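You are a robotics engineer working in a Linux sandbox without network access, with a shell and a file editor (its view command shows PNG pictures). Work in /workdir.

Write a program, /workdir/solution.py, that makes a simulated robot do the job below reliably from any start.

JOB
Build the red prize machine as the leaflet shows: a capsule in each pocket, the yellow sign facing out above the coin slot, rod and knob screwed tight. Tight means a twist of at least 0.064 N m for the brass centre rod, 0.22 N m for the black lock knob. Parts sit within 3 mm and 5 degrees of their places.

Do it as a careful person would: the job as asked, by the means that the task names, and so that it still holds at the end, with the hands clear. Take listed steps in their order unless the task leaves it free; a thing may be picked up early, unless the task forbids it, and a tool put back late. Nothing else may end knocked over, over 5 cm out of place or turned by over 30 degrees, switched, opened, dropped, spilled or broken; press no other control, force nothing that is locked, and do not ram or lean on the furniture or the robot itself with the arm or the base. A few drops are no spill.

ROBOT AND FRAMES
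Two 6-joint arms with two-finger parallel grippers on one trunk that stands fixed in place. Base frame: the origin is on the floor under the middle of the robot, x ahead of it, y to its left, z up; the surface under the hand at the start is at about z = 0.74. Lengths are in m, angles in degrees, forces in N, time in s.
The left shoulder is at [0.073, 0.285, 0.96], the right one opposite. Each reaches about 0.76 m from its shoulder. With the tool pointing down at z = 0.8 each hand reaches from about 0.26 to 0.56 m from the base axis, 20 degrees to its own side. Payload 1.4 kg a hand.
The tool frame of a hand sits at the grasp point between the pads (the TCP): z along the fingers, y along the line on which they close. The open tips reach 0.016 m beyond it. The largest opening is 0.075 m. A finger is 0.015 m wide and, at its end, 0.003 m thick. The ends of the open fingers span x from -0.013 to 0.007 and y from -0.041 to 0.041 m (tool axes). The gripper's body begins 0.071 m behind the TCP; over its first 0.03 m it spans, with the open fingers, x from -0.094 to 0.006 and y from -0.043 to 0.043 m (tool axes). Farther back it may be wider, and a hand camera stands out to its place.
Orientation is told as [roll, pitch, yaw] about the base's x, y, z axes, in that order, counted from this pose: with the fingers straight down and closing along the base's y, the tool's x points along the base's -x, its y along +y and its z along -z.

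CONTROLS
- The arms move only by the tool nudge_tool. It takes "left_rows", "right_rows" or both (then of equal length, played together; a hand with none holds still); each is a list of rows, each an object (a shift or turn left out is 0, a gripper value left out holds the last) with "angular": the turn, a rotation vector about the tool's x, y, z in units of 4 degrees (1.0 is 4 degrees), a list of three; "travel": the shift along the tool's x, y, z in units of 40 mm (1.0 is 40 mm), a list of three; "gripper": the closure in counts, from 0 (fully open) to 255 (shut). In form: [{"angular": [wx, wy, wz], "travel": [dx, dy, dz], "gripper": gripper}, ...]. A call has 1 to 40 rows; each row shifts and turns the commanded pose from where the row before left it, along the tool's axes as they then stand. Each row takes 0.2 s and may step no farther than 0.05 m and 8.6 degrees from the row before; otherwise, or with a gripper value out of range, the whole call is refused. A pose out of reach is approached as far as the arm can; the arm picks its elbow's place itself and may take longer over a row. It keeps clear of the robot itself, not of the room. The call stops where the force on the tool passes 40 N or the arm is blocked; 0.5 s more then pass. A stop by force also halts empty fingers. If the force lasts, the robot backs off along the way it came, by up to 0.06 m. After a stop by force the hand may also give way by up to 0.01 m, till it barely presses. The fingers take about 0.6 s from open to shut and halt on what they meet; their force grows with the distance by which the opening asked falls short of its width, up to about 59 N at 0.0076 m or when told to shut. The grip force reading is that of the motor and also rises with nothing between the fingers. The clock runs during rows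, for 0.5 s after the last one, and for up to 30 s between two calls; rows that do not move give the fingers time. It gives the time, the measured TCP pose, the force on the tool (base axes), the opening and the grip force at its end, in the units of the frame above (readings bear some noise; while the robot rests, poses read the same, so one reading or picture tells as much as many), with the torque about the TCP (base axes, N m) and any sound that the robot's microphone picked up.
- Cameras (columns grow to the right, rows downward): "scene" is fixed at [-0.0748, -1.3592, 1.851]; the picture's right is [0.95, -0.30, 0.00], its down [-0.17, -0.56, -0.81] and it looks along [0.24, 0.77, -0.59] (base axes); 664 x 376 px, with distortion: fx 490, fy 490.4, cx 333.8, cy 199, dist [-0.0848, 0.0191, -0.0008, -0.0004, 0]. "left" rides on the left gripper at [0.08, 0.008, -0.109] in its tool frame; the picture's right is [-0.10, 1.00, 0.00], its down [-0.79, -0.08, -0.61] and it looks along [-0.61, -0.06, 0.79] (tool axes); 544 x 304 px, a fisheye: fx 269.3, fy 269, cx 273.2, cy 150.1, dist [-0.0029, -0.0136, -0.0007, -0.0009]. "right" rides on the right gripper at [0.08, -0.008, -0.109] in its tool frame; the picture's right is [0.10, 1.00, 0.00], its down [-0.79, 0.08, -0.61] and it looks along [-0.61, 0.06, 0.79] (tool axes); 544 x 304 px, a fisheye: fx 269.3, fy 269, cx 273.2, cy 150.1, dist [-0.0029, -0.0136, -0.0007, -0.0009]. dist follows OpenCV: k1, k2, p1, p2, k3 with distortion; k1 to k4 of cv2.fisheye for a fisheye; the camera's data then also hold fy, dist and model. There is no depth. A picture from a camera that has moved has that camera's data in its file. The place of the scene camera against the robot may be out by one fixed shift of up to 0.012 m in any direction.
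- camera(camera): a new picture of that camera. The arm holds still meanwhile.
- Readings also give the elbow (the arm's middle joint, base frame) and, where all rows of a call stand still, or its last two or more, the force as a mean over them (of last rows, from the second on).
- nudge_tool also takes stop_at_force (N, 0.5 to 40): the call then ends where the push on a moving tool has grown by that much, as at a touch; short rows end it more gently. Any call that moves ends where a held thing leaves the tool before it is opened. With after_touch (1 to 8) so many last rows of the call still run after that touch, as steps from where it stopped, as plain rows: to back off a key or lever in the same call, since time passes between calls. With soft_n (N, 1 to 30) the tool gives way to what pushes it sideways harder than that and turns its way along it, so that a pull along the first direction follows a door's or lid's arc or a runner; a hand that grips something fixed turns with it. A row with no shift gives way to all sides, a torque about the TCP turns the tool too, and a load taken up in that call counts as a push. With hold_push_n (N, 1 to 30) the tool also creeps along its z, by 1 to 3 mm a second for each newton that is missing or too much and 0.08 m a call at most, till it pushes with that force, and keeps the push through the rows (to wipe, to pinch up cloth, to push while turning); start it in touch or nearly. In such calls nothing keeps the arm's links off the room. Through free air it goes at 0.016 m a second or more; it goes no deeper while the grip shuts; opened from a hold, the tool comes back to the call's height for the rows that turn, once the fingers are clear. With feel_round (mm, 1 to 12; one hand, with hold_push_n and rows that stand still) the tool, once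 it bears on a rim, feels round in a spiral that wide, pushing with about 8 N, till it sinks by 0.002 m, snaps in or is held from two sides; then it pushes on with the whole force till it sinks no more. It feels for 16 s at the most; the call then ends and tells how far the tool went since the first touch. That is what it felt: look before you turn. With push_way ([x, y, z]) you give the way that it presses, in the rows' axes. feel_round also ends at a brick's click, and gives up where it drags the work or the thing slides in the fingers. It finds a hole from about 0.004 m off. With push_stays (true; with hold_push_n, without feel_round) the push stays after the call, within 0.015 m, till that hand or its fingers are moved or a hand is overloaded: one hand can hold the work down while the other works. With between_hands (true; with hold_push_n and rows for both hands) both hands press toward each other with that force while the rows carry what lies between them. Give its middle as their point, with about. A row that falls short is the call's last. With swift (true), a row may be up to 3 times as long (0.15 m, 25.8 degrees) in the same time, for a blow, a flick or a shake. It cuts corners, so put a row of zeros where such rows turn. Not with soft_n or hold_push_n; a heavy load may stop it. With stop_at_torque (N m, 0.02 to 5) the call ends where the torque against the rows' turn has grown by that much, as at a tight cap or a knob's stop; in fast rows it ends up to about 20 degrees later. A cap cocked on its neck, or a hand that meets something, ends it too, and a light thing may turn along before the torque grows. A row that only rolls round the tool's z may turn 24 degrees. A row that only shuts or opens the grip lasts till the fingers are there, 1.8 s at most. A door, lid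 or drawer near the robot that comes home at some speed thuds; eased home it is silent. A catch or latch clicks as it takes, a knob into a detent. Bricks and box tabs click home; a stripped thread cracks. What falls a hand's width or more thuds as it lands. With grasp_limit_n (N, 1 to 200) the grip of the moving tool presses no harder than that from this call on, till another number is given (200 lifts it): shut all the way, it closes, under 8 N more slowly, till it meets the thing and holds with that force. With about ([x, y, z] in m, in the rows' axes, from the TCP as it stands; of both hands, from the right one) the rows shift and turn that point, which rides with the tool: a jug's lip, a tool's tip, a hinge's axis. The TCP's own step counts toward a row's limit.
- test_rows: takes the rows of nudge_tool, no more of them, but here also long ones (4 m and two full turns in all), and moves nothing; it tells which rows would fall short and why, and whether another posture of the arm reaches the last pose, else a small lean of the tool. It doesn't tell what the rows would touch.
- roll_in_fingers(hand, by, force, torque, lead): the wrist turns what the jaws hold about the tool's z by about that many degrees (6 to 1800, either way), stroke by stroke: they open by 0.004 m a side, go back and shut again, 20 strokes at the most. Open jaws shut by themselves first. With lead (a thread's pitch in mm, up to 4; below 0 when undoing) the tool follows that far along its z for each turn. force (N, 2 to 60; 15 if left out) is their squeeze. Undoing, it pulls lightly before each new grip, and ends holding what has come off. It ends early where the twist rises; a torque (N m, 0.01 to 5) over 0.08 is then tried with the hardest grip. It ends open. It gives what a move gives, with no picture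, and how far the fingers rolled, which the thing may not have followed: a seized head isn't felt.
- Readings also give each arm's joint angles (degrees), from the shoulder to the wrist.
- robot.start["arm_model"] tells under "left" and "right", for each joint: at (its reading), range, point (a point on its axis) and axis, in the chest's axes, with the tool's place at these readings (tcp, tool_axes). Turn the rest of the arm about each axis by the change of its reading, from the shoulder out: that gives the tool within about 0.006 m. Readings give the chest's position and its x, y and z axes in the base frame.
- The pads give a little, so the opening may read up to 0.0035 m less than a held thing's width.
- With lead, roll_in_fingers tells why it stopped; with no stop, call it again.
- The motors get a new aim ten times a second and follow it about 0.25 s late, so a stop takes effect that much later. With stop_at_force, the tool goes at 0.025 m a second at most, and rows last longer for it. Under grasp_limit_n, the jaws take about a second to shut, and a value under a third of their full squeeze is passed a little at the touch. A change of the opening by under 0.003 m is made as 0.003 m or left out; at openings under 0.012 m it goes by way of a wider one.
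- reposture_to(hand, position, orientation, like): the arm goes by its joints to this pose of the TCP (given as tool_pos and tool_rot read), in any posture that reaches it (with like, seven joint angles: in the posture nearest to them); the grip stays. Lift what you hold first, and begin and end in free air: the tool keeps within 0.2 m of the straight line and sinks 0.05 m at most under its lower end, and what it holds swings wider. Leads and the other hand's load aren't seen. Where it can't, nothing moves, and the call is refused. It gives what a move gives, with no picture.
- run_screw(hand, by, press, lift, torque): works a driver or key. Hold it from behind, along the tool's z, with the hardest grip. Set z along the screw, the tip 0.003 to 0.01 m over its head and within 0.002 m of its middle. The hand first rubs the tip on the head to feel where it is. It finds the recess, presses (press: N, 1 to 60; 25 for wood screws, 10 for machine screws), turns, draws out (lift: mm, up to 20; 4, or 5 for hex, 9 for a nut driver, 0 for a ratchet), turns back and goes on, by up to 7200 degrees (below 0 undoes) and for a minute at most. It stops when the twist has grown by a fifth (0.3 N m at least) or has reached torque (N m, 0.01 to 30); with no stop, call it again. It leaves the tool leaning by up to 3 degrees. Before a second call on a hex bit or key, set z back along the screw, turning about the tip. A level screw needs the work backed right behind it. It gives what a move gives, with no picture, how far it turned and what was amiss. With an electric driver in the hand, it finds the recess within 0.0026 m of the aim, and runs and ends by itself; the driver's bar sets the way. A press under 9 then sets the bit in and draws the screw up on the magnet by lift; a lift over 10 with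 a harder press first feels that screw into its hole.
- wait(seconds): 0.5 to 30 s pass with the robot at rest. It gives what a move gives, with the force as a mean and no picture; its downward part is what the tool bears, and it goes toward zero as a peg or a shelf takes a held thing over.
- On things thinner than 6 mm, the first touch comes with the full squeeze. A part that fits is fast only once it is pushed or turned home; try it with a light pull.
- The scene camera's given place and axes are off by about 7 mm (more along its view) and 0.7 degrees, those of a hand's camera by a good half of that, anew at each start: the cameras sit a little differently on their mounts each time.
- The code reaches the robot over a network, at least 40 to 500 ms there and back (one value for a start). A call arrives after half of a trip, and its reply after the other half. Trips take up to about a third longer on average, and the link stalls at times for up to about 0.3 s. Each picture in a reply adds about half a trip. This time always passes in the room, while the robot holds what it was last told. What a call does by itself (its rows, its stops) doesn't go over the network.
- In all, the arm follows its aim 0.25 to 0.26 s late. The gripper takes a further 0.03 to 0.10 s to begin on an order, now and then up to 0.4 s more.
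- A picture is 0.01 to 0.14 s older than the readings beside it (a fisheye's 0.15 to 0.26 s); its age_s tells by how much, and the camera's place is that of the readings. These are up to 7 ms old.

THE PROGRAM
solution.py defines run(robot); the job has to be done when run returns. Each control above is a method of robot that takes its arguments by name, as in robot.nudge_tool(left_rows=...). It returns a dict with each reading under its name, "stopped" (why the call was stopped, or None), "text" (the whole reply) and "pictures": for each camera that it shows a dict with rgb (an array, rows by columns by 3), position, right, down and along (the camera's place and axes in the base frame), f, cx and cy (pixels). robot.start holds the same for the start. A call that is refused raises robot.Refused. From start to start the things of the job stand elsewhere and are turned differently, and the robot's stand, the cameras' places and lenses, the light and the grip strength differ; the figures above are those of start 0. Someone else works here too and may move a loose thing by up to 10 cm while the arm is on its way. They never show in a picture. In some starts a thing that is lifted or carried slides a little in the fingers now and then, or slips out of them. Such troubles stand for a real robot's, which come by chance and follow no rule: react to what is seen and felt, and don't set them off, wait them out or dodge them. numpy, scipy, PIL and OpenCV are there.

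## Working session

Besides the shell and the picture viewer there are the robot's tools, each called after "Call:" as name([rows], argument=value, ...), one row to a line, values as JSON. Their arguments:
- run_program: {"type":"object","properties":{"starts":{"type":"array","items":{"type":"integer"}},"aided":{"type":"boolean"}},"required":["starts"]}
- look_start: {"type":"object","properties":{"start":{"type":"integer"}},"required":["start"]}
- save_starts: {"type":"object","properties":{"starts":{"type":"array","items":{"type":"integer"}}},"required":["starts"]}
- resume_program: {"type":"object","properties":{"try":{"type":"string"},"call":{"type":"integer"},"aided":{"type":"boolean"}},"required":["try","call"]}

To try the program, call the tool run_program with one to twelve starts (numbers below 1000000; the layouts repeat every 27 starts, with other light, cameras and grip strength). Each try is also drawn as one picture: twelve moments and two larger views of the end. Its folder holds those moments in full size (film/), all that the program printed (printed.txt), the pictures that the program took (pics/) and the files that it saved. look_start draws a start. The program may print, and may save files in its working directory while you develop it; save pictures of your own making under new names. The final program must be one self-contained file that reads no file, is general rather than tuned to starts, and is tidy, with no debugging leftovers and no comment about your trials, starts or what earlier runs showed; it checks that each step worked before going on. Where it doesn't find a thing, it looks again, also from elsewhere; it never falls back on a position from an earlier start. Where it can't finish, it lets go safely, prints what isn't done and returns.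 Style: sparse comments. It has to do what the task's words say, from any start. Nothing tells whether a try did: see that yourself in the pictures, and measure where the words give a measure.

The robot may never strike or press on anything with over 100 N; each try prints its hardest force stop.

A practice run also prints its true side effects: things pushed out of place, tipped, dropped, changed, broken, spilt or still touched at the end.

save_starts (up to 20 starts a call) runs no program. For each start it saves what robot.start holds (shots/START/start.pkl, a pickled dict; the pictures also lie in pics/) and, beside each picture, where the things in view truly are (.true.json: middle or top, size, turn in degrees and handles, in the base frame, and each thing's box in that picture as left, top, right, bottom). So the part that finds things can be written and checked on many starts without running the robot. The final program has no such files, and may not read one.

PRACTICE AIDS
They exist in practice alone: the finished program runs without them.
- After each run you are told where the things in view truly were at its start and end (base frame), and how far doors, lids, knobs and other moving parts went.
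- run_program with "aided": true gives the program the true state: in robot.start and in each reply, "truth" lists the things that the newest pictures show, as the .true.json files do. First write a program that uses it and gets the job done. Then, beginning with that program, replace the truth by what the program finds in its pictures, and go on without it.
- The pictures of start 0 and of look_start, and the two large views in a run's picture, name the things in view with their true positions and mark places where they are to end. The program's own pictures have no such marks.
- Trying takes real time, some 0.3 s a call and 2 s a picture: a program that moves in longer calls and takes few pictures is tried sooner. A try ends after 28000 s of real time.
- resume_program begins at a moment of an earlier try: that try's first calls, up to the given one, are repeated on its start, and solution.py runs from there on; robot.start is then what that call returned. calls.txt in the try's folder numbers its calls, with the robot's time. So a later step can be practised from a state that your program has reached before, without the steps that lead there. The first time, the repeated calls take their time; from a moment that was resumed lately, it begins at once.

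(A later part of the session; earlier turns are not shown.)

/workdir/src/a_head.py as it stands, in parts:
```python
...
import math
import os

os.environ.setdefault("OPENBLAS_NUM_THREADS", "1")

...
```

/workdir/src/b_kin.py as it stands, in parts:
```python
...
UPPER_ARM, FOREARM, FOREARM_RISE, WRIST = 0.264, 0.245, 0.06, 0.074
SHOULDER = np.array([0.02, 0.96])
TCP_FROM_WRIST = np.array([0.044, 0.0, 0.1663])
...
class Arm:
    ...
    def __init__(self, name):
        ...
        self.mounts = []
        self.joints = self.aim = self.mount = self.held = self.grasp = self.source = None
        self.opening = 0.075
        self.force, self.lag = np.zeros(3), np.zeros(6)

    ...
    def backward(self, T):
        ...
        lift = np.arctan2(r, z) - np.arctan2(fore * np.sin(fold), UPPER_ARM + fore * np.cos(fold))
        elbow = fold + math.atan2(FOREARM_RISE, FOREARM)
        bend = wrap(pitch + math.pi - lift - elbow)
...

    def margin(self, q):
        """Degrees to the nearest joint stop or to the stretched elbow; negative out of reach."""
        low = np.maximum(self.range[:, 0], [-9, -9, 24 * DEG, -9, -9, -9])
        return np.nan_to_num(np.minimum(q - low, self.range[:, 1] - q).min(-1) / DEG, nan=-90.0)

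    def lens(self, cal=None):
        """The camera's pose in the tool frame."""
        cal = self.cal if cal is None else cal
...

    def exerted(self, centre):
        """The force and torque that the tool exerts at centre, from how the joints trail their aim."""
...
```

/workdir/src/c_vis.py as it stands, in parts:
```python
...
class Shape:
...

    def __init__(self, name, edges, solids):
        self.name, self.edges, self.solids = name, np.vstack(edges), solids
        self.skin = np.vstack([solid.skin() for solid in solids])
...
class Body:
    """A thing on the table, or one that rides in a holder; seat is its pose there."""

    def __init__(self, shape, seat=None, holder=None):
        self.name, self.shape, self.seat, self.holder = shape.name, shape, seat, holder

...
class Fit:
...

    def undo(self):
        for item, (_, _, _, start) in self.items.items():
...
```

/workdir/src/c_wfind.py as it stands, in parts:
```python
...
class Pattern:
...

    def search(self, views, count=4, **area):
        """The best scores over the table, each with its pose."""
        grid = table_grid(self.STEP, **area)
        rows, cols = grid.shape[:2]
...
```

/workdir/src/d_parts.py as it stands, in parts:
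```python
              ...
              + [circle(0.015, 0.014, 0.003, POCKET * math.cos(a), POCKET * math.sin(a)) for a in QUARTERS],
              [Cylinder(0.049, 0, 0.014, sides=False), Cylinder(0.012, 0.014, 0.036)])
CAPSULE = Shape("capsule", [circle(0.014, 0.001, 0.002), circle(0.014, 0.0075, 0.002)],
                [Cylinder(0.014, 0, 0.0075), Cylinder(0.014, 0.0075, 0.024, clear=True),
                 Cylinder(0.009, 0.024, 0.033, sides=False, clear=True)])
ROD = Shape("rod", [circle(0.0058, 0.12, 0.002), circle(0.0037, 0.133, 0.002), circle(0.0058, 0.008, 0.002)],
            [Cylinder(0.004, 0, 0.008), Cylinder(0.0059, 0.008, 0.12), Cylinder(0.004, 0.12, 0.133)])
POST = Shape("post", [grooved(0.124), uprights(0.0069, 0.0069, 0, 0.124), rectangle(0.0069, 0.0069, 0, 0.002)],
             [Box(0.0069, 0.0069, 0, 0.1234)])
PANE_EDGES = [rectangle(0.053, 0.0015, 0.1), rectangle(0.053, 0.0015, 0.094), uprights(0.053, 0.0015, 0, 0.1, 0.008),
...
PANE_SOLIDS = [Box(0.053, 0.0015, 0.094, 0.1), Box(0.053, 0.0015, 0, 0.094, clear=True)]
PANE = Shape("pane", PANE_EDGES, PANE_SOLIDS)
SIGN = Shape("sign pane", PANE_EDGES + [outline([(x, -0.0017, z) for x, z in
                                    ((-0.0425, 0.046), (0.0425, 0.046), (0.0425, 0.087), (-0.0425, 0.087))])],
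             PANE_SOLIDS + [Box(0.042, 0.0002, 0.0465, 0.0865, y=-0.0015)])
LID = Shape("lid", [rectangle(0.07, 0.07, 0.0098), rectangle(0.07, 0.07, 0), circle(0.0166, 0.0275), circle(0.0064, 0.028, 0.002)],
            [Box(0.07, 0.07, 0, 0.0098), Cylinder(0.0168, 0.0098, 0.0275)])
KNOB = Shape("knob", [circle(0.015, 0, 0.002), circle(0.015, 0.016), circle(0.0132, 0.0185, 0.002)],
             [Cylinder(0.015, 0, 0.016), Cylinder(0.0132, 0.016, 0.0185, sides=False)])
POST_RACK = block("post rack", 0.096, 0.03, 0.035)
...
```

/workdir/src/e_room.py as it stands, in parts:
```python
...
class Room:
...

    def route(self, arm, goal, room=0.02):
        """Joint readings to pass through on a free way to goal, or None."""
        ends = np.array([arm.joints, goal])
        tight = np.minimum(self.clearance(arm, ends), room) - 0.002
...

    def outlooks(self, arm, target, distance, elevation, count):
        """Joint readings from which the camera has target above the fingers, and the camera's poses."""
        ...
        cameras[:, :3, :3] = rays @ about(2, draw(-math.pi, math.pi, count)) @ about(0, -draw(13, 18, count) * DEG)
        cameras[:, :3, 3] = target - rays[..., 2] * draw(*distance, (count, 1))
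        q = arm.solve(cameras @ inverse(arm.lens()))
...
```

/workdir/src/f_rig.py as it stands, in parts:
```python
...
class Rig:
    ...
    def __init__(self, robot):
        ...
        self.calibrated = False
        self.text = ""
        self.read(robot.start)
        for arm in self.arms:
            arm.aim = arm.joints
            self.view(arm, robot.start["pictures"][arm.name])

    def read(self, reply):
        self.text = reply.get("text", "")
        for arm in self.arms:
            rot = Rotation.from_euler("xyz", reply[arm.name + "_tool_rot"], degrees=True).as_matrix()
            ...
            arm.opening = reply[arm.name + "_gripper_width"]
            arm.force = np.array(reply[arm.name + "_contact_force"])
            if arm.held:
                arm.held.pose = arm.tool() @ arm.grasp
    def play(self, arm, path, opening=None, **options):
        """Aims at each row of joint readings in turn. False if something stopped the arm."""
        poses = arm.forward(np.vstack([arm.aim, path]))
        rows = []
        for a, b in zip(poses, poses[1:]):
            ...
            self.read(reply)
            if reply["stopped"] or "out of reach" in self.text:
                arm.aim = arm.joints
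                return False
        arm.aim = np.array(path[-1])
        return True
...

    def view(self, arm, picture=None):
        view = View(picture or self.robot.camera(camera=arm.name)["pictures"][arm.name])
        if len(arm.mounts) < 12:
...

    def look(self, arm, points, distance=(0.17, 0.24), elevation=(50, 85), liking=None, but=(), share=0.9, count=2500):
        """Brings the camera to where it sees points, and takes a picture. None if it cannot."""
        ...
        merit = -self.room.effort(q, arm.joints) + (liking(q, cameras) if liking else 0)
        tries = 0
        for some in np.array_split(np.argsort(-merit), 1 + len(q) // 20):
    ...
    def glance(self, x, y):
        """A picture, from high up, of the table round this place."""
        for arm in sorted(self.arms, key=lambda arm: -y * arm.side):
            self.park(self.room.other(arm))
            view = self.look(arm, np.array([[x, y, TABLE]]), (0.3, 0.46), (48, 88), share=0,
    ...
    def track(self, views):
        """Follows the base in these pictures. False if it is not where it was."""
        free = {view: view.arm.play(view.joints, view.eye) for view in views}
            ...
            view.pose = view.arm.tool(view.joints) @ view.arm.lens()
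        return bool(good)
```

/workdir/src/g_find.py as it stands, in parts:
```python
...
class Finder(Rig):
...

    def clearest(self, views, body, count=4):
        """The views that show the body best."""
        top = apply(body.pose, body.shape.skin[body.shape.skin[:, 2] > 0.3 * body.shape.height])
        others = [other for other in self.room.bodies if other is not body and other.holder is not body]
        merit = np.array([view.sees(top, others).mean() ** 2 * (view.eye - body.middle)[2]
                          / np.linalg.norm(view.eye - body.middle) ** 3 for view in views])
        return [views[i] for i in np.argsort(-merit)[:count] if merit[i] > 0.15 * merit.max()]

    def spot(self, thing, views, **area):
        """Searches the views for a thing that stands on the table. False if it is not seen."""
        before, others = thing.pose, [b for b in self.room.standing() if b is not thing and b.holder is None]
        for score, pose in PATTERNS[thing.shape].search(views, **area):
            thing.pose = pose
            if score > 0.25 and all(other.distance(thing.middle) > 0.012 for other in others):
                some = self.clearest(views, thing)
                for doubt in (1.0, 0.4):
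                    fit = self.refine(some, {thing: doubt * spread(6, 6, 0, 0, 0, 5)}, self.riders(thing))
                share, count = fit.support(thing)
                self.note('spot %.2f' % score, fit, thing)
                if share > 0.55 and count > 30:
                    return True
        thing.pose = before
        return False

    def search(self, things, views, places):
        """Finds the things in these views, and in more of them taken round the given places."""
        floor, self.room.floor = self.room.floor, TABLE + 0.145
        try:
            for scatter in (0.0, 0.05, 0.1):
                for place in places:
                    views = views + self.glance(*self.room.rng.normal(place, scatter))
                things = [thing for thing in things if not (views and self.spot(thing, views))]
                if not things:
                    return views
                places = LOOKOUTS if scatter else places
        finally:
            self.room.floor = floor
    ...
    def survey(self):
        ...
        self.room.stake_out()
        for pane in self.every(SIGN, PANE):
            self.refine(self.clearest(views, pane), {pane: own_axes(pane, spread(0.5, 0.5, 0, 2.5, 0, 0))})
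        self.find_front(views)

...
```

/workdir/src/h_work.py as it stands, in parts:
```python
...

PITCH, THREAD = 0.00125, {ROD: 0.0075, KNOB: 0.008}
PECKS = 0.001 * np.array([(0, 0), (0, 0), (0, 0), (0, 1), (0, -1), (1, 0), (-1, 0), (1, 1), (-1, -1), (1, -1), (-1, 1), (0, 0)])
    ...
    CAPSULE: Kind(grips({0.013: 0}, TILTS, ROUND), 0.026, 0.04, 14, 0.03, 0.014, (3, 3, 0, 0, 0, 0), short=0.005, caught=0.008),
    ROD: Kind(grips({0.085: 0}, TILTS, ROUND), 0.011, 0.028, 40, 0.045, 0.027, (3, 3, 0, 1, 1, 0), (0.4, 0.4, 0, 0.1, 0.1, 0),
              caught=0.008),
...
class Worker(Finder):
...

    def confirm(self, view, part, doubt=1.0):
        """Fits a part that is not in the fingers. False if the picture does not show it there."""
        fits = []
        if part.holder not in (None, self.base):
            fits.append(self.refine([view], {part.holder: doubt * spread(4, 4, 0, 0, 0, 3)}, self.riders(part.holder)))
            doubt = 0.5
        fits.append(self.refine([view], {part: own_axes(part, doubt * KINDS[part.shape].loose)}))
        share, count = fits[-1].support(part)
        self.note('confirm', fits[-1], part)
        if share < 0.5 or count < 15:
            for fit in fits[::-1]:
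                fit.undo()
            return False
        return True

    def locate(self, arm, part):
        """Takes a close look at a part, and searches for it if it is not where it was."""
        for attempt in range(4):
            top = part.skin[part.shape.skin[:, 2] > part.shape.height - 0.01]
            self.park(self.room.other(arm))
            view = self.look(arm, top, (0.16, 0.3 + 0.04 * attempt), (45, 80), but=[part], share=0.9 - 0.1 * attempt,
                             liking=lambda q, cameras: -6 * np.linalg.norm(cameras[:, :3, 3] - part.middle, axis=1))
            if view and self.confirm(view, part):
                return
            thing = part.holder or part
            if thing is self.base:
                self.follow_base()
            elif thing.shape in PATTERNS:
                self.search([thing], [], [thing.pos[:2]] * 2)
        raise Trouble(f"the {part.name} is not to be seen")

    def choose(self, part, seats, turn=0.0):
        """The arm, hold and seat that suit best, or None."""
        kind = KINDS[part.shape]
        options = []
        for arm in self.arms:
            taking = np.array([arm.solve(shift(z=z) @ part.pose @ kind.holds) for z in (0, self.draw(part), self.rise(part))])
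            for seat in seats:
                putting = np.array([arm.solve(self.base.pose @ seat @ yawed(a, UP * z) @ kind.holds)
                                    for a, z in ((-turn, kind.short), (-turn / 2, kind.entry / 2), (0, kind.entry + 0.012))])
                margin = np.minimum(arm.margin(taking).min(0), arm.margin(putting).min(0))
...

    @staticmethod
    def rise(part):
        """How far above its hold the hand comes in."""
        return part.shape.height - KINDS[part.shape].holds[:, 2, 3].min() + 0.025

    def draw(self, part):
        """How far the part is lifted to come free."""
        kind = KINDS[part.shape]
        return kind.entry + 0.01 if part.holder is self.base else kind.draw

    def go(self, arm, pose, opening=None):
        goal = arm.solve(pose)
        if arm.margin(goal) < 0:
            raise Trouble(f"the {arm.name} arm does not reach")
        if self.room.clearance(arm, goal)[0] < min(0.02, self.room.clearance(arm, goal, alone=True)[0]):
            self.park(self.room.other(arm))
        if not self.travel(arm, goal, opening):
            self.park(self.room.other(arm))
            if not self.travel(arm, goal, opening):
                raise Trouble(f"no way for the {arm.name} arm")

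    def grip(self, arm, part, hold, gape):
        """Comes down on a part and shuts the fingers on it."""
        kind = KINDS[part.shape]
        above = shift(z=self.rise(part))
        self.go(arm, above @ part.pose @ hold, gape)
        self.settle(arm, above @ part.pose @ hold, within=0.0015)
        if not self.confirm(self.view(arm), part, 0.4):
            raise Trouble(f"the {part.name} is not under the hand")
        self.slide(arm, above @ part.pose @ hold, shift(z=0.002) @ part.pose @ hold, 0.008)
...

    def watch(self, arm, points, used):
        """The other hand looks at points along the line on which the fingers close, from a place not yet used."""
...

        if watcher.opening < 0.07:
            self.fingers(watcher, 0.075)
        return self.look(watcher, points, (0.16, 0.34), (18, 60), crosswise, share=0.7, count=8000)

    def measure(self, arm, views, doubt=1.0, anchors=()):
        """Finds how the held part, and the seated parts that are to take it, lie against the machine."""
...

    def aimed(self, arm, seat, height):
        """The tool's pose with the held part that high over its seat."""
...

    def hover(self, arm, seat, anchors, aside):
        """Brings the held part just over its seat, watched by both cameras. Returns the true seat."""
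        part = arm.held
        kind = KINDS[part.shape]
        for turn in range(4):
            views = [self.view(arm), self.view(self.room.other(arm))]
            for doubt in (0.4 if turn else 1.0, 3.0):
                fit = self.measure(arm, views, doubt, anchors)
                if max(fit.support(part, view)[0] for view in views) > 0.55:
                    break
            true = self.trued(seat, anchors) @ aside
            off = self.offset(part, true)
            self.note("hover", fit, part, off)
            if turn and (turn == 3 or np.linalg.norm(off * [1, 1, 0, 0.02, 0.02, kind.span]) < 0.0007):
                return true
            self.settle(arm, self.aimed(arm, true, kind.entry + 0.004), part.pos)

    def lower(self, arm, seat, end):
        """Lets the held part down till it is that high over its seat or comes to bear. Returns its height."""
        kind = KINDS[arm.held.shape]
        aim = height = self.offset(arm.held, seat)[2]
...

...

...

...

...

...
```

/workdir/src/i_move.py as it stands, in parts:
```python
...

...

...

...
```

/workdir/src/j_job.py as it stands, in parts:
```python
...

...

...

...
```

View /tmp/lay.png

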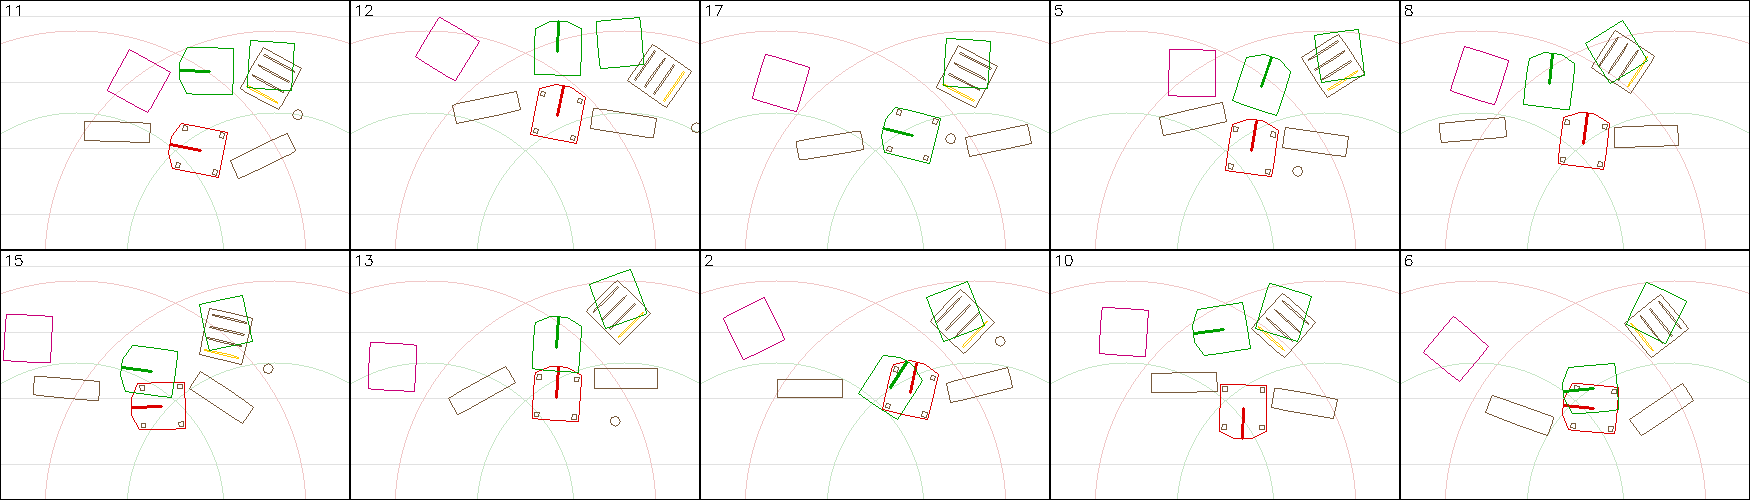

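```bash
cd /workdir && cp -r src /workdir/dev/src_027 && cat > /tmp/e1.py <<'E'
exec(open('/workdir/dev/ed.py').read())
# kinematics
between('b_kin.py','    def margin(self, q):','    def lens(','''    def margin(self, q):
        """Degrees to the nearest joint stop, 1.5 mm of spare reach counting as one; negative out of reach."""
        spare = 129 * (1 - np.cos(np.maximum(q[..., 2] - STRAIGHT, 0))) - 1.5
        stops = np.minimum(q - self.range[:, 0], self.range[:, 1] - q).min(-1) / DEG
        return np.nan_to_num(np.minimum(stops, spare / 1.5), nan=-90.0)

''')
sub('b_kin.py','elbow = fold + math.atan2(FOREARM_RISE, FOREARM)','elbow = fold + STRAIGHT')
sub('b_kin.py','SHOULDER = np.array([0.02, 0.96])','STRAIGHT = math.atan2(FOREARM_RISE, FOREARM)\nSHOULDER = np.array([0.02, 0.96])')
between('b_kin.py','    def exerted(',None,'''    def burden(self, q):
        """How far beyond q the joints must aim to bear the held part."""
        if not self.held:
            return np.zeros(6)
        return self.strain(q, apply(self.tool(q) @ self.grasp, self.held.shape.middle), UP * self.held.shape.weight)
''')
sub('b_kin.py','self.joints = self.aim = self.mount = self.held = self.grasp = self.source = None','self.joints = self.aim = self.command = self.mount = self.window = None\n        self.held = self.grasp = self.source = None')
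sub('b_kin.py','self.force, self.lag = np.zeros(3), np.zeros(6)','self.lag = np.zeros(6)')
sub('c_vis.py','''    def __init__(self, name, edges, solids):
        self.name, self.edges, self.solids = name, np.vstack(edges), solids''','''    def __init__(self, name, edges, solids, weight=0.0):
        self.name, self.edges, self.solids, self.weight = name, np.vstack(edges), solids, weight''')
sub('d_parts.py','Cylinder(0.012, 0.014, 0.036)])','Cylinder(0.012, 0.014, 0.036)], 0.9)')
sub('d_parts.py','sides=False, clear=True)])','sides=False, clear=True)], 0.1)')
sub('d_parts.py','Cylinder(0.004, 0.12, 0.133)])','Cylinder(0.004, 0.12, 0.133)], 1.1)')
sub('d_parts.py','[Box(0.0069, 0.0069, 0, 0.1234)])','[Box(0.0069, 0.0069, 0, 0.1234)], 0.55)')
sub('d_parts.py','PANE_EDGES, PANE_SOLIDS)','PANE_EDGES, PANE_SOLIDS, 0.45)')
sub('d_parts.py','y=-0.0015)])','y=-0.0015)], 0.45)')
sub('d_parts.py','Cylinder(0.0168, 0.0098, 0.0275)])','Cylinder(0.0168, 0.0098, 0.0275)], 3.0)')
sub('d_parts.py','0.0185, sides=False)])','0.0185, sides=False)], 0.3)')
# room
between('e_room.py','    def outlooks(','        cameras[:, :3, 3] = target','''    def outlooks(self, arm, target, distance, elevation, stray, count):
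        """Joint readings from which the camera has target near the spot above the fingers, and the camera's poses."""
        draw = self.rng.uniform
        rays = about(2, draw(-math.pi, math.pi, count)) @ about(1, math.pi / 2 + draw(*elevation, count) * DEG)
        off = about(1, draw(-stray, stray, count) * DEG) @ about(0, -draw(13 - stray / 3, 18, count) * DEG)
        cameras = np.tile(np.eye(4), (count, 1, 1))
        cameras[:, :3, :3] = rays @ about(2, draw(-math.pi, math.pi, count)) @ off
''')
sub('e_room.py','''    def route(self, arm, goal, room=0.02):
        """Joint readings to pass through on a free way to goal, or None."""
        ends = np.array([arm.joints, goal])''','''    def route(self, arm, goal):
        """Joint readings to pass through on a free way to goal, or None."""
        ends, room = np.array([arm.joints, goal]), 0.028 if arm.held else 0.02''')
# rig
sub('f_rig.py','''            arm.aim = arm.joints
            self.view(arm, robot.start["pictures"][arm.name])''','''            arm.aim = arm.command = arm.joints
            arm.window = View(robot.start["pictures"][arm.name])
            arm.window.blot([apply(arm.forward(arm.joints), piece) for opening in (0.02, 0.045, 0.075)
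                             for piece in finger_pieces(opening)], [], 5)
            arm.note_mount(inverse(arm.forward(arm.joints)) @ arm.window.pose)''')
sub('f_rig.py','''            arm.force = np.array(reply[arm.name + "_contact_force"])\n''','')
sub('f_rig.py','''        self.text = ""\n''','')
sub('f_rig.py','''        self.text = reply.get("text", "")\n''','')
sub('f_rig.py','''        poses = arm.forward(np.vstack([arm.aim, path]))
        rows = []''','''        commands = np.array([arm.command] + [q + arm.burden(q) for q in path])
        poses, rows = arm.forward(commands), []''')
sub('f_rig.py','''"out of reach" in self.text:
                arm.aim = arm.joints
                return False
        arm.aim = np.array(path[-1])''','''"out of reach" in reply["text"]:
                arm.aim = arm.command = arm.joints
                return False
        arm.aim, arm.command = np.array(path[-1]), commands[-1]''')
sub('f_rig.py','''    def view(self, arm, picture=None):
        view = View(picture or self.robot.camera(camera=arm.name)["pictures"][arm.name])''','''    def view(self, arm):
        view = View(self.robot.camera(camera=arm.name)["pictures"][arm.name])''')
between('f_rig.py','    def look(','        tries = 0','''    def look(self, arm, points, distance, elevation, liking=None, but=(), share=0.9, whole=None, count=2500):
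        """Takes a picture from where the camera sees points, and all it can of whole. None if it cannot."""
        target, stray = (points.mean(0), 0) if whole is None else (whole.mean(0), 30)
        q, cameras = self.room.outlooks(arm, target, distance, elevation, stray, count)
        merit = -self.room.effort(q, arm.joints) + (liking(q, cameras) if liking else 0)
        for some in (points, whole) if stray else ():
            local = (some[::1 + len(some) // 60] - cameras[:, None, :3, 3]) @ cameras[:, :3, :3]
            merit += 3 * arm.window.shows(arm.window.pixels(local)).mean(1)
''')
sub('f_rig.py','''        for arm in sorted(self.arms, key=lambda arm: -y * arm.side):
            self.park''','''        for arm in sorted((arm for arm in self.arms if not arm.held), key=lambda arm: -y * arm.side):
            self.park''')
sub('f_rig.py','''False if it is not where it was."""''','''False if they show that it is not where it was."""''')
sub('f_rig.py','''        return bool(good)''','''        return bool(good) or sum(trace.count for trace in fit.traces) < 120 or fit.support(self.base)[0] > 0.5''')
# finder
between('g_find.py','    def clearest(','    def search(','''    def clearest(self, views, body, count=4):
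        """The views that show the body best."""
        top = apply(body.pose, body.shape.skin[body.shape.skin[:, 2] > 0.3 * body.shape.height])
        others = [other for other in self.room.bodies if other is not body and other.holder is not body]
        merit = np.array([view.sees(top, others).mean() ** 2 * (view.eye - body.middle)[2]
                          / np.linalg.norm(view.eye - body.middle) ** 3 for view in views])
        return [views[i] for i in np.argsort(-merit)[:count] if merit[i] > 0.15 * merit.max()]

    def place(self, views, thing, doubt):
        """Fits a thing that stands on the table. Panes lean in their slots, so they are fitted one by one."""
        panes = self.riders(thing) if thing.shape is PANE_RACK else []
        fit = self.refine(views, {thing: doubt * spread(6, 6, 0, 0, 0, 5)}, [] if panes else self.riders(thing))
        for pane in panes if fit.shows(thing) else ():
            before, pane.seat = pane.seat, pane.slot
            if not self.refine(views, {pane: own_axes(pane, spread(0.7, 0.7, 0, 4, 0, 0.3))}).shows(pane):
                pane.seat = before
        return fit

    def spot(self, thing, views):
        """Searches the views for a thing that stands on the table. False if it is not seen."""
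        before, others = thing.pose, [b for b in self.room.standing() if b is not thing and b.holder is None]
        for score, pose in PATTERNS[thing.shape].search(views):
            thing.pose = pose
            if score > 0.25 and all(other.distance(thing.middle) > 0.012 for other in others):
                if thing.shape in SLOTS and self.room.bounds and abs(wrap(heading(pose) - heading(before))) > math.pi / 2:
                    thing.pose = pose @ yawed(math.pi)
                some = self.clearest(views, thing)
                self.place(some, thing, 1.0)
                fit = self.place(some, thing, 0.4)
                self.note('spot %.2f' % score, fit, thing)
                if fit.shows(thing, 0.55, 30):
                    return True
        thing.pose = before
        return False

''')
sub('g_find.py','''        for pane in self.every(SIGN, PANE):
            self.refine(self.clearest(views, pane), {pane: own_axes(pane, spread(0.5, 0.5, 0, 2.5, 0, 0))})
''','')
sub('c_vis.py','''    def undo(self):''','''    def shows(self, body, share=0.5, count=15):
        return all(np.greater(self.support(body), (share, count)))

    def undo(self):''')
sub('c_vis.py','''seat is its pose there."""''','''seat is its pose there, slot the first one."""''')
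sub('c_vis.py','''        self.name, self.shape, self.seat, self.holder = shape.name, shape, seat, holder''','''        self.name, self.shape, self.holder = shape.name, shape, holder
        self.seat = self.slot = seat''')
E
python3 /tmp/e1.py
```

```text
(no output)
```

```bash
cd /workdir && cat > /tmp/e2.py <<'E'
exec(open('/workdir/dev/ed.py').read())
sub('c_wfind.py','def search(self, views, count=4, **area):','def search(self, views, count=4):')
sub('c_wfind.py','table_grid(self.STEP, **area)','table_grid(self.STEP)')
sub('h_work.py','ROD: Kind(grips({0.085: 0}, TILTS, ROUND), 0.011, 0.028, 40,','ROD: Kind(grips({0.065: 0, 0.085: 0.4}, TILTS, ROUND), 0.011, 0.028, 60,')
between('h_work.py','    def confirm(','    @staticmethod\n    def rise(','''    def confirm(self, view, part, doubt=1.0):
        """Fits a part that is not in the fingers. False if the picture does not show it there."""
        before = {body: body.seat for body in self.room.bodies}
        if part.holder not in (None, self.base):
            self.place([view], part.holder, 0.7 * doubt)
            doubt = 0.5
        fit = self.refine([view], {part: own_axes(part, doubt * KINDS[part.shape].loose)})
        self.note('confirm', fit, part)
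        if not fit.shows(part):
            for body, seat in before.items():
                body.seat = seat
        return fit.shows(part)

    def locate(self, arm, part):
        """Takes a close look at a part, and searches for it if it is not where it was."""
        for attempt in range(4):
            thing = part.holder or part
            top = part.skin[part.shape.skin[:, 2] > part.shape.height - 0.01]
            self.park(self.room.other(arm))
            view = self.look(arm, top, (0.16, 0.34 + 0.04 * attempt), (45, 80),
                             lambda q, cameras: -6 * np.linalg.norm(cameras[:, :3, 3] - part.middle, axis=1),
                             [part], 0.9 - 0.1 * attempt, thing.skin if thing.shape is PANE_RACK else None, 5000)
            if view and self.confirm(view, part):
                return
            if thing is self.base:
                self.follow_base()
            elif thing.shape in PATTERNS:
                self.search([thing], [], [thing.pos[:2]] * 2)
        raise Trouble(f"the {part.name} is not to be seen")

    def tipped(self, part):
        """The pose in which a part is gripped: a pane is tipped in its slot toward the robot."""
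        if part.holder is None or part.holder.shape is not PANE_RACK:
            return part.pose
        upright = yawed(heading(part.pose), part.pos)
        return upright @ frame(about(0, 4 * DEG * upright[:2, 1] @ unit((part.pos - self.right.foot)[:2])))

    def astride(self, part, holds):
        """The tool's poses with the open fingers round the part."""
        tools = self.tipped(part) @ holds
        tools[..., 3] = (part.pose @ holds)[..., 3]
        return tools

    def choose(self, part, seats):
        """The arm, hold and seat that suit best, or None."""
        kind, turn = KINDS[part.shape], 1.8 * (part.shape in THREAD)
        stages = ((-turn, kind.short), (-turn / 2, kind.entry / 2), (0, kind.entry + 0.012), (0, 0.7 * self.rise(part)))
        options = []
        for arm in self.arms:
            tools = self.astride(part, kind.holds)
            taking = np.array([arm.solve(shift(z=z) @ tools) for z in (0, self.draw(part), self.rise(part))])
            usable = arm.margin(taking).min(0)
            for i in np.flatnonzero(usable > 3):
                usable[i] *= self.room.clearance(arm, taking[0, i], kind.gape, [part], loaded=False, alone=True)[0] > 0.0015
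            for seat in seats:
                putting = np.array([arm.solve(self.base.pose @ seat @ yawed(a, UP * z) @ kind.holds) for a, z in stages])
                margin = np.minimum(usable, arm.margin(putting).min(0))
                cost = kind.costs + 8 / np.maximum(margin, 1) + 0.3 * self.room.effort(taking[0], putting[0])
                options += [(cost[i], arm, i, seat, np.vstack([taking[:, i], putting[:, i]])) for i in np.flatnonzero(margin > 3)]
        best = None
        for cost, arm, i, seat, q in sorted(options, key=lambda option: option[0])[:1000]:
            if best and cost > best[0]:
                break
            room = self.room.clearance(arm, q, kind.gape, [part], loaded=False, alone=True)
            cost += 0.004 / max(np.delete(room, [0, 3]).min(), 1e-4)
            if room.min() > 0.0015 and (best is None or cost < best[0]):
                best = cost, arm, kind.holds[i], seat
        return best and best[1:]

''')
between('h_work.py','    def grip(self','    def watch(','''    def headroom(self, arm, pose, most):
        """How far, up to most, the arm's reach lets the tool rise from pose."""
        heights = np.linspace(0, most, 16)
        within = arm.margin(arm.solve(np.array([shift(z=z) @ pose for z in heights[1:]]))) > 0.5
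        return heights[np.cumprod(within).sum()]

    def grip(self, arm, part, hold, gape):
        """Comes down on a part and shuts the fingers on it."""
        kind = KINDS[part.shape]
        above = shift(z=self.rise(part)) @ self.astride(part, hold)
        self.go(arm, above, gape)
        self.settle(arm, above, within=0.0015)
        if not self.confirm(self.view(arm), part, 0.4):
            raise Trouble(f"the {part.name} is not under the hand")
        low = shift(z=0.002) @ self.astride(part, hold)
        self.slide(arm, shift(z=self.headroom(arm, low, self.rise(part))) @ low, low, 0.008)
        if not np.allclose(part.pose, self.tipped(part)):
            part.pose = self.tipped(part)
            self.slide(arm, low, part.pose @ hold, 0.003)
        self.settle(arm, part.pose @ hold, within=0.0012)
        self.fingers(arm, 0, kind.force)
        if not kind.held_at(arm.opening):
            self.withdraw(arm, part, gape)
            raise Trouble(f"the fingers missed the {part.name}")

    def unclasp(self, arm, gape):
        self.play(arm, [arm.joints + arm.lag] * 2)
        self.fingers(arm, gape)

    def withdraw(self, arm, part, gape):
        self.unclasp(arm, gape)
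        rise = self.headroom(arm, arm.tool(), self.rise(part))
        if rise:
            self.slide(arm, arm.tool(), shift(z=rise) @ arm.tool(), 0.008)

    def take(self, part, seats):
        """Grips the part with a hold that suits one of the seats. Returns the arm and that seat."""
        choice = self.choose(part, seats)
        self.locate(choice[0] if choice else min(self.arms, key=lambda arm: -part.pos[1] * arm.side), part)
        choice = self.choose(part, seats)
        if not choice:
            raise Trouble(f"no hold on the {part.name} brings it to its place")
        arm, hold, seat = choice
        self.note('fetch %s %s tilt %.0f' % (part.name, arm.name, lean(hold @ DOWN) / DEG))
        self.grip(arm, part, hold, KINDS[part.shape].gape)
        arm.grasp = inverse(arm.tool()) @ part.pose
        arm.grasp[1, 3] -= (arm.grasp @ np.r_[hold[:3, 3], 1])[1]
        arm.held, arm.source = part, Source(part.holder, part.seat, arm.grasp.copy(), hold, self.draw(part))
        part.holder, part.seat = None, part.pose
        return arm, seat

    def lift(self, arm):
        """Draws the gripped part out of its place."""
        part, source = arm.held, arm.source
        start = (source.holder.pose @ source.seat if source.holder else source.seat) @ source.hold
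        self.slide(arm, start, shift(z=max(source.draw, self.headroom(arm, start, source.draw + 0.02))) @ start, 0.006)
        if arm.tool()[2, 3] - start[2, 3] < 0.5 * source.draw:
            self.slide(arm, arm.tool(), start, 0.004)
            self.release(arm, source.holder, source.seat)
            raise Trouble(f"the {part.name} does not come free")

''')
sub('h_work.py','''share=0.7, count=8000)''','''share=0.7, whole=whole, count=8000)''')
sub('h_work.py','''        if watcher.opening < 0.07:''','''        whole = np.vstack([points, arm.held.skin[::1 + len(arm.held.skin) // (2 * len(points))]])
        if watcher.opening < 0.07:''')
between('h_work.py','    def measure(','    def aimed(','''    @staticmethod
    def leeway(arm, doubt):
        """One-sigma twists by which the held part may lie off in the fingers."""
        tool = arm.tool()
        shifts, turns = (tool[:3, :3] @ half for half in np.split(doubt * spread(1.5, 0.6, 1.5, 0.8, 2.5, 1), 2))
        return np.vstack([shifts - skew(arm.held.middle - tool[:3, 3]) @ turns, turns])

    def find_slip(self, arm, views):
        """Finds how far the held part has slid down in the fingers."""
        part, scored = arm.held, []
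        for slip in np.arange(0, min(0.03, 0.6 * part.shape.height), 0.005):
            part.pose = shift(z=-slip) @ arm.tool() @ arm.grasp
            fit = self.refine(views, {part: self.leeway(arm, 1.3)}, [self.base])
            share, count = fit.support(part)
            scored.append((count * (1 - 0.5 / max(share, 0.1)) - 4 * (slip > 0), inverse(arm.tool()) @ part.pose))
            fit.undo()
        self.note('slip ' + ' '.join('%.0f(%.0f)' % (s, 1e3 * (arm.tool() @ (arm.grasp - g))[2, 3]) for s, g in scored))
        arm.grasp = max(scored, key=lambda entry: entry[0])[1]

    def measure(self, arm, views, doubt, anchors):
        """Finds how the held part, and the seated parts that are to take it, lie against the machine."""
        part = arm.held
        part.pose = arm.tool() @ arm.grasp
        free = {body: own_axes(body, doubt * KINDS[body.shape].seated) for body in anchors}
        fit = self.refine(views, {**free, part: self.leeway(arm, doubt)}, [self.base])
        arm.grasp = inverse(arm.tool()) @ part.pose
        return fit

''')
between('h_work.py','    def hover(','    def lower(','''    def hover(self, arm, seat, anchors, aside):
        """Brings the held part just over its seat, watched by both cameras.

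        Returns the true seat, or None if the base is no longer there."""
        part = arm.held
        kind = KINDS[part.shape]
        for turn in range(4):
            views = [self.view(arm), self.view(self.room.other(arm))]
            if not self.track(views):
                self.note('lost base')
                return None
            if not turn:
                self.find_slip(arm, views)
            fit = self.measure(arm, views, 0.4 if turn else 1.0, anchors)
            if not fit.shows(part, 0.55):
                fit.undo()
                arm.grasp = inverse(arm.tool()) @ part.pose
                self.find_slip(arm, views)
                fit = self.measure(arm, views, 3.0, anchors)
            true = self.trued(seat, anchors) @ aside
            off = self.offset(part, true)
            self.note("hover", fit, part, off)
            if turn and (turn == 3 or np.linalg.norm(off * [1, 1, 0, 0.02, 0.02, kind.span]) < 0.0007):
                return true
            if off[2] > kind.entry + 0.012:
                self.slide(arm, arm.tool(), self.aimed(arm, true, kind.entry + 0.007), 0.006)
            self.settle(arm, self.aimed(arm, true, kind.entry + 0.004), part.pos)

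''')
between('h_work.py','    def insert(','    def release(','''    def insert(self, arm, seat, anchors=()):
        """Puts the held part in. Where it lands on a rim, lifts it, looks again and tries next to it."""
        part, used, true = arm.held, [], None
        kind = KINDS[part.shape]
        mouth = circle(max(kind.span, 0.008), kind.entry + 0.005, 0.02)[:, :3]
        for attempt, (x, y) in enumerate(PECKS):
            if true is None:
                near = self.aimed(arm, seat, kind.entry + 0.008)
                self.go(arm, shift(z=0.8 * self.headroom(arm, near, 0.025)) @ near)
            if true is None or attempt % 2 == 0:
                used += filter(None, [self.watch(arm, apply(self.base.pose @ seat, mouth), used)])
            true = self.hover(arm, seat, anchors, shift(x, y))
            if true is None:
                self.follow_base()
            elif self.lower(arm, true, kind.short) < kind.caught:
                return true @ shift(-x, -y)
            else:
                self.back_off(arm, true, kind.entry + 0.008)
        raise Trouble(f"the {part.name} does not go in")

''')
between('h_work.py','    def screw(',None,'''    def screw(self, arm, seat, torque):
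        """Turns the held part clockwise, stroke by stroke, till it is down and resists with that torque."""
        part = arm.held
        kind, turns = KINDS[part.shape], THREAD[part.shape] / PITCH
        slip = max(0.0, (inverse(arm.grasp) - inverse(arm.source.grasp))[2, 3])
        grip = inverse(self.base.pose) @ shift(z=-self.offset(part, seat)[2] - slip) @ arm.tool()
        high, low = self.stroke(arm, part, grip)
        angle = self.sweep(arm, grip, 0, low, (-0.005, -0.005), stop_at_torque=torque)[0] if slip < 0.003 else 0.0
        turned, stops, sunk = -angle / (2 * math.pi), 0, 0.0
        arm.held, part.holder, part.seat = None, self.base, shift(z=-THREAD[part.shape]) @ seat
        while stops < (2 if turned > turns - 1 else 5) and turned < 2 * turns + 1 and high - low > 0.5:
            sunk = -PITCH * min(turned, turns)
            self.unclasp(arm, kind.gape)
            self.sweep(arm, grip, angle, high, (sunk, sunk))
            self.settle(arm, self.base.pose @ yawed(high, UP * sunk) @ grip, within=0.0015)
            self.fingers(arm, 0, kind.force)
            angle = high
            if not kind.held_at(arm.opening):
                break
            angle, through = self.sweep(arm, grip, high, low, (sunk, sunk - 0.001), stop_at_torque=torque)
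            turned += (high - angle) / (2 * math.pi)
            stops = 0 if through else stops + 1
            self.note("stroke", None, None, np.array([turned * .36, arm.opening, 0, angle, 0, 0]))
        self.unclasp(arm, kind.gape)
        self.sweep(arm, grip, angle, 0.0, (sunk, sunk))
        self.withdraw(arm, part, kind.gape)
        if stops < 2:
            raise Trouble(f"the {part.name} does not come tight")
''')
sub('h_work.py','PITCH, THREAD =','Source = namedtuple("Source", "holder seat grasp hold draw")\nPITCH, THREAD =')
sub('a_head.py','import os\n','import os\nfrom collections import namedtuple\n')
# mover
between('i_move.py','    def rack_way(','    def base_way(','''    def rack_way(self, pane, front=None, stay=True):
        """A way for the pane rack that brings this pane into reach. The sign pane, its handle, goes last
        and is taken with the rack near home. Unless it may stay, the rack is moved some way."""
        rack, kind, sign = pane.holder, KINDS[PANE], self.every(SIGN)[0]
        poses, cost, way = self.slideways(rack, 0.01, 17 if pane is sign else 12, 5 * DEG, 15 if pane is sign else 10)
        moved = np.linalg.norm((poses - rack.pose)[:, :3] * [0.07, 0.07, 0, 1], axis=(1, 2))
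        astray = self.astray(poses) > np.where(moved < 1e-6, 0.9, 0.8)
        if pane is sign and not astray.all():
            cost[astray] = np.inf
        cost += 2.5 * (moved > 1e-6) if stay else 100 * (moved < 0.012)
        some = np.flatnonzero(np.isfinite(cost))
        if pane is not sign:
            cost[some] += 2 * (kind.costs + self.strains(poses[some] @ pane.slot, (0, 0.055), True)).min(1) + 6 * astray[some]
        some = np.flatnonzero(~astray)
        holding = kind.costs + (0 if front is None else self.strains(front[None], (0, kind.entry + 0.012))[0])
        cost[some] += (holding + self.strains(poses[some] @ sign.slot, (0, 0.055), True)).min(1)
        return way(np.argmin(cost))

    def astray(self, poses):
        """How far the pane rack at these poses is from home, as a share of what is allowed."""
        turned = wrap(np.arctan2(poses[..., 1, 0], poses[..., 0, 0]) - heading(self.home))
        return np.maximum(np.linalg.norm(poses[..., :3, 3] - self.home[:3, 3], axis=-1) / 0.05, np.abs(turned) / (31.5 * DEG))

''')
sub('i_move.py','''        stand = self.rack_way(False)[-1]
        if self.astray(stand):
            stand = self.rack_way(True)[-1]
        taking = self.strains(stand[None] @ self.every(SIGN)[0].seat, (0, 0.055), True)''','''        stand = self.rack_way(self.every(PANE)[-1])[-1]
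        if self.astray(stand) > 0.8:
            stand = self.rack_way(sign)[-1]
        taking = self.strains(stand[None] @ sign.slot, (0, 0.055), True)''')
sub('i_move.py','kind, start = KINDS[PANE], self.base.pose','kind, start, sign = KINDS[PANE], self.base.pose, self.every(SIGN)[0]')
sub('i_move.py','''        tools = (way @ inverse(thing.pose) @ handle.pose)[:, None] @ holds
''','''        tools = (way @ inverse(thing.pose) @ self.tipped(handle))[:, None] @ holds
        tools[0] = self.astride(handle, holds)
''')
sub('i_move.py','''        for twist in (10, 20, -10, -20) if thing is not handle else ():
            found = found or self.handhold(thing, handle, way[:1], twist * turning)''','''        for twist in (10, 20, 30, -10, -20, -30) if thing is not handle else ():
            found = found or self.handhold(thing, handle, way[:1], twist * turning)''')
sub('i_move.py','''            self.tow(arm, thing, inverse(thing.pose) @ handle.pose @ hold, way[:count])
''','''            self.tow(arm, thing, inverse(thing.pose) @ handle.pose @ hold, way[:count])
        elif thing is not handle:
            twist = wrap(np.angle(complex(*arm.tool()[:2, 1]) / complex(*thing.pose[:2, 1])), math.pi)
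            thing.pose = nudged(thing.pose, np.r_[0, 0, 0, 0, 0, twist], arm.tool()[:3, 3])
''')
sub('i_move.py','''                arm, seat = self.fetch(part, seats)
''','''                arm, seat = self.take(part, seats)
                self.lift(arm)
''')
sub('i_move.py','holder, seat, grasp, draw = arm.source','holder, seat, grasp, _, draw = arm.source')
# job
between('j_job.py','    def mount(','    def inspect(','''    def mount(self, part, seats, torque=None):
        """Puts the part in one of the seats, screws it tight if a torque is given, and checks it."""
        for attempt in itertools.count():
            try:
                self.let_go()
                threaded = torque and part.holder is self.base
                if part.holder and part.holder.shape is PANE_RACK:
                    self.bring(part, seats)
                arm, seat = self.take(part, [shift(z=THREAD[part.shape]) @ part.seat] if threaded else seats)
                if not threaded:
                    self.lift(arm)
                    seat = self.insert(arm, seat, self.anchors(part, seat))
                if torque:
                    self.park(self.room.other(arm))
                    self.screw(arm, seat, torque)
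                else:
                    self.release(arm, self.base, seat)
                return self.inspect(arm, part)
            except Trouble as trouble:
                self.note('trouble %s' % trouble)
                if attempt == 4:
                    raise

    def bring(self, pane, seats):
        """Slides the rack, where that is needed, till a hold on the pane suits one of the seats."""
        sign = self.every(SIGN)[0]
        if pane is sign or len(self.riders(pane.holder)) == 4 or not self.choose(pane, seats):
            self.haul(pane.holder, sign, lambda: self.rack_way(pane, self.base.pose @ WALLS[0], self.choose(pane, seats)))

''')
between('j_job.py','    def panes(','    def lid(','''    def panes(self):
        seats = [wall @ yawed(a) for wall in WALLS[1:] for a in (0, math.pi)]
        for pane in self.waiting(PANE)[::-1]:
            self.mount(pane, self.vacant(seats, PANE))
        self.mount(self.every(SIGN)[0], WALLS[:1])

''')
E
python3 /tmp/e2.py && python3 dev/build.py dev/devlib.py dev/y1.py && cat > dev/g4.py <<'E'
exec(open('/workdir/dev/lay.py').read().split("if __name__")[0])
ims=[]
def tl(c): return '--' if c is None else '%d'%round(lean(c[1]@DOWN)/DEG)
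def flop(r,rack):
    for b in r.riders(rack):
        s=np.sign(rack.pose[:2,1]@(rack.pos-r.right.foot)[:2]); b.seat=b.slot@frame(about(0,-6*DEG*s))
def haul(r,rack,sign,pane,seats,out):
    for k in range(8):
        w=r.rack_way(pane,r.base.pose@WALLS[0],r.choose(pane,seats))
        if len(w)==1: break
        h=r.handhold(rack,sign,w)
        if h: rack.pose=nudged(w[h[2]-1],RNG.normal(0,1,6)*[.002,.002,0,0,0,1.5*DEG]); out.append('[%s %d/%d]'%(tl(h),h[2],len(w)))
        else:
            turning = math.copysign(DEG, wrap(heading(w[-1]) - heading(w[0])))
            for t in (10,20,30,-10,-20,-30):
                h=r.handhold(rack,sign,w[:1],t*turning)
                if h: rack.pose=nudged(rack.pose,np.r_[0,0,0,0,0,t*turning*.8],(sign.pose@h[1])[:3,3]); out.append('[%s tw%d]'%(tl(h),t)); break
            else: out.append('NOHOLD'); return
        flop(r,rack)
    d=twist_between(r.home,rack.pose)*MMDEG
    if k: out.append('(%.0fmm %.0f)'%(np.hypot(*d[:2]),d[5]))
RNG=np.random.default_rng(0)
for n in (map(int,sys.argv[1:]) if sys.argv[1:] else range(27)):
    r=Fake(n); P=r.P; rack=P['grack'][0]; home=rack.pose; t=time.time(); old=[Body(BASE,r.base.pose),Body(PANE_RACK,home)]; sign=P['sign'][0]
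    for b in old: b.name='new'
    for b in r.riders(rack): b.slot=b.seat
    r.home=home; b0=r.base.pose; wb=r.base_way(); hb=r.handhold(r.base,r.base,wb); r.base.pose=wb[-1]; e=twist_between(b0,wb[-1])*MMDEG; t=time.time()-t
    block=[b.name for b in r.room.bodies if b.shape in PORTABLE and min(b.distance(apply(T,BASE.foot)+UP*.005).min() for T in wb)<.008]
    out=[]
    for b in P['wheel']+P['lid']*('lid' in block)+P['knob']*('knob' in block): r.room.bodies.remove(b)
    for b in P['capsule']: out.append(tl(r.choose(b,[yawed(b,(POCKET,0,DECK)) for b in ANY_WAY]))); r.room.bodies.remove(b)
    out.append('r'+tl(r.choose(P['rod'][0],[yawed(a, UP * (DECK + 0.0095)) for a in ANY_WAY]))); r.room.bodies.remove(P['rod'][0])
    for b,(x,y) in zip(P['post'],CORNERS):
        c=r.choose(b,[yawed(a,(x,y,DECK-.024)) for a in QUARTERS]); out.append(tl(c)); b.holder=r.base; b.seat=shift(x,y,DECK-.024)
    out.append('|'); free=[1,2,3]
    for b in P['plain'][::-1]:
        seats=[WALLS[i]@yawed(a) for i in free for a in (0,math.pi)]
        if len(free)==3 or not r.choose(b,seats): haul(r,rack,sign,b,seats,out)
        if len(free)==3: ims.append(draw(r,n,old))
        c=r.choose(b,seats); out.append(tl(c))
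        if c: b.holder=r.base; b.seat=c[2]; free=[i for i in free if np.linalg.norm(WALLS[i][:3,3]-c[2][:3,3])>.01]
        else: r.room.bodies.remove(b); free=free[1:]
    haul(r,rack,sign,sign,WALLS[:1],out)
    out.append('s'+tl(r.choose(sign,WALLS[:1])))
    print(n,'base %.0fmm %.0f'%(np.hypot(*e[:2]),e[5]),'r %.2f %.2f'%tuple(np.linalg.norm((r.base.pos-a.foot)[:2]) for a in r.arms),'[%s %s %d/%d]'%(hb[0].name[0],tl(hb),hb[2],len(wb)) if hb else 'NOHOLD',*block,*out,flush=True)
ims+=[np.full((250,350,3),255,np.uint8)]*(-len(ims)%5)
cv2.imwrite('/tmp/lay.png',np.vstack([np.hstack(ims[i:i+5]) for i in range(0,len(ims),5)]))
E
export OPENBLAS_NUM_THREADS=1; (python3 dev/g4.py $(seq 14 26) > /tmp/g4b.txt 2>&1 &); time python3 dev/g4.py $(seq 0 13) 2>&1; sleep 5; cat /tmp/g4b.txt
```

```text
0 base 34mm -70 r 0.43 0.38 [r 10 8/8] 10 10 10 10 r20 10 20 10 10 | [10 6/6] (36mm -24) 20 30 30 s20
1 base 0mm 120 r 0.52 0.38 [r 10 13/13] 20 20 20 10 r20 20 10 10 10 | [20 6/6] (27mm -25) 30 30 30 s30
2 base 62mm 20 r 0.54 0.41 [r 10 5/5] 30 30 30 30 r20 10 10 20 10 | [50 11/11] (103mm 50) 30 30 30 [30 10/10] (37mm 20) s30
3 base 0mm 0 r 0.53 0.41 [r 10 1/1] 30 30 30 30 r20 10 20 10 10 | [30 6/6] (35mm -25) 40 40 30 s30
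4 base 0mm 0 r 0.42 0.40 [r 10 1/1] 10 10 10 10 r20 20 10 10 10 | [10 6/6] (38mm -24) 20 20 30 s40
5 base 197mm 10 r 0.51 0.40 [r 30 14/14] wheel 20 20 20 20 r20 10 20 20 10 | [50 tw10] [60 12/12] (116mm 60) 30 20 30 [30 9/9] (35mm 23) s30
6 base 60mm -10 r 0.47 0.39 [r 10 5/5] 10 10 10 10 r20 20 20 20 10 | [40 6/6] (35mm -24) 50 40 30 s30
7 base 67mm -10 r 0.44 0.44 [l 10 5/5] 10 10 10 10 r20 20 20 20 10 | 30 30 40 s40
8 base 208mm 0 r 0.48 0.45 [l 40 14/14] knob 20 20 20 20 r20 20 20 30 20 | [60 tw10] [70 2/13] [60 12/12] (172mm 62) 30 30 40 [40 11/11] (34mm 23) s40
9 base 67mm 120 r 0.45 0.39 [r 10 13/13] 10 10 10 10 r20 20 10 10 10 | 20 20 30 s30
10 base 247mm 80 r 0.47 0.39 [r 50 6/25] knob 20 20 20 20 r20 10 20 10 10 | [40 6/6] (30mm -24) 50 40 40 s30
11 base 242mm -100 r 0.50 0.40 [r 50 4/22] wheel 20 20 20 20 r20 10 10 20 10 | [20 tw10] [20 tw10] [40 12/12] (120mm -68) 20 20 30 [10 13/16] [10 7/7] (39mm 26) s30
12 base 196mm -10 r 0.60 0.47 [r 50 14/14] wheel 40 40 40 30 r20 20 20 40 20 | NOHOLD -- NOHOLD -- NOHOLD -- NOHOLD s--
13 base 150mm 0 r 0.52 0.40 [r 30 11/11] 20 20 20 20 r20 10 10 20 10 | [50 tw10] [60 11/11] (108mm 59) 30 30 30 [40 8/8] (37mm 25) s40
14 base 54mm 80 r 0.49 0.38 [r 10 9/9] 20 20 20 10 r20 10 10 10 20 | 20 30 30 s20
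15 base 109mm 10 r 0.41 0.46 [l 20 8/8] 10 10 10 10 r20 40 20 20 10 | [60 3/12] [30 12/12] (109mm 61) 30 30 50 [10 17/17] (37mm -15) s50
16 base 154mm 160 r 0.46 0.41 [r 10 18/18] 20 10 10 10 r20 10 10 20 10 | [10 6/6] (32mm 26) 20 20 40 s30
17 base 47mm -90 r 0.59 0.39 [r 10 12/12] knob 30 30 20 20 r20 20 10 20 10 | [20 tw10] [20 tw10] [40 10/12] (101mm -56) 30 20 30 [10 14/16] [10 4/4] (37mm 22) s40
18 base 67mm 100 r 0.51 0.42 [r 20 12/12] 20 20 20 20 r20 20 20 10 10 | [30 6/6] (27mm -22) 40 30 40 s30
19 base 90mm 80 r 0.46 0.40 [r 10 9/9] 10 10 10 10 r20 20 10 10 10 | 20 20 30 s30
20 base 21mm -20 r 0.45 0.37 [r 10 3/3] 20 20 20 20 r20 10 20 10 10 | 20 30 30 s20
21 base 76mm -110 r 0.50 0.50 [l 30 13/13] 20 20 20 20 r30 20 20 30 20 | [10 5/5] (36mm 21) 30 30 50 s50
22 base 157mm 60 r 0.54 0.40 [r 30 11/11] 20 10 10 10 r20 20 10 20 10 | [30 6/6] (33mm -26) 30 30 30 s40
23 base 21mm 10 r 0.39 0.43 [l 10 2/2] 10 10 10 10 r20 20 20 10 20 | 30 30 40 s20
24 base 30mm 170 r 0.41 0.42 [l 0 16/18] 10 10 10 10 r20 20 10 30 20 | [10 6/6] (38mm 25) 30 20 40 s30
25 base 91mm 90 r 0.53 0.39 [r 20 10/10] 20 10 10 10 r20 20 10 10 10 | [10 6/6] (30mm -24) 40 30 20 s30
26 base 255mm -100 r 0.52 0.39 [r 70 19/19] wheel 20 20 20 10 r20 10 10 20 10 | [10 6/6] (36mm 26) 40 30 20 s30
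real	2m17.282s
user	2m1.511s
sys	0m13.481s
```

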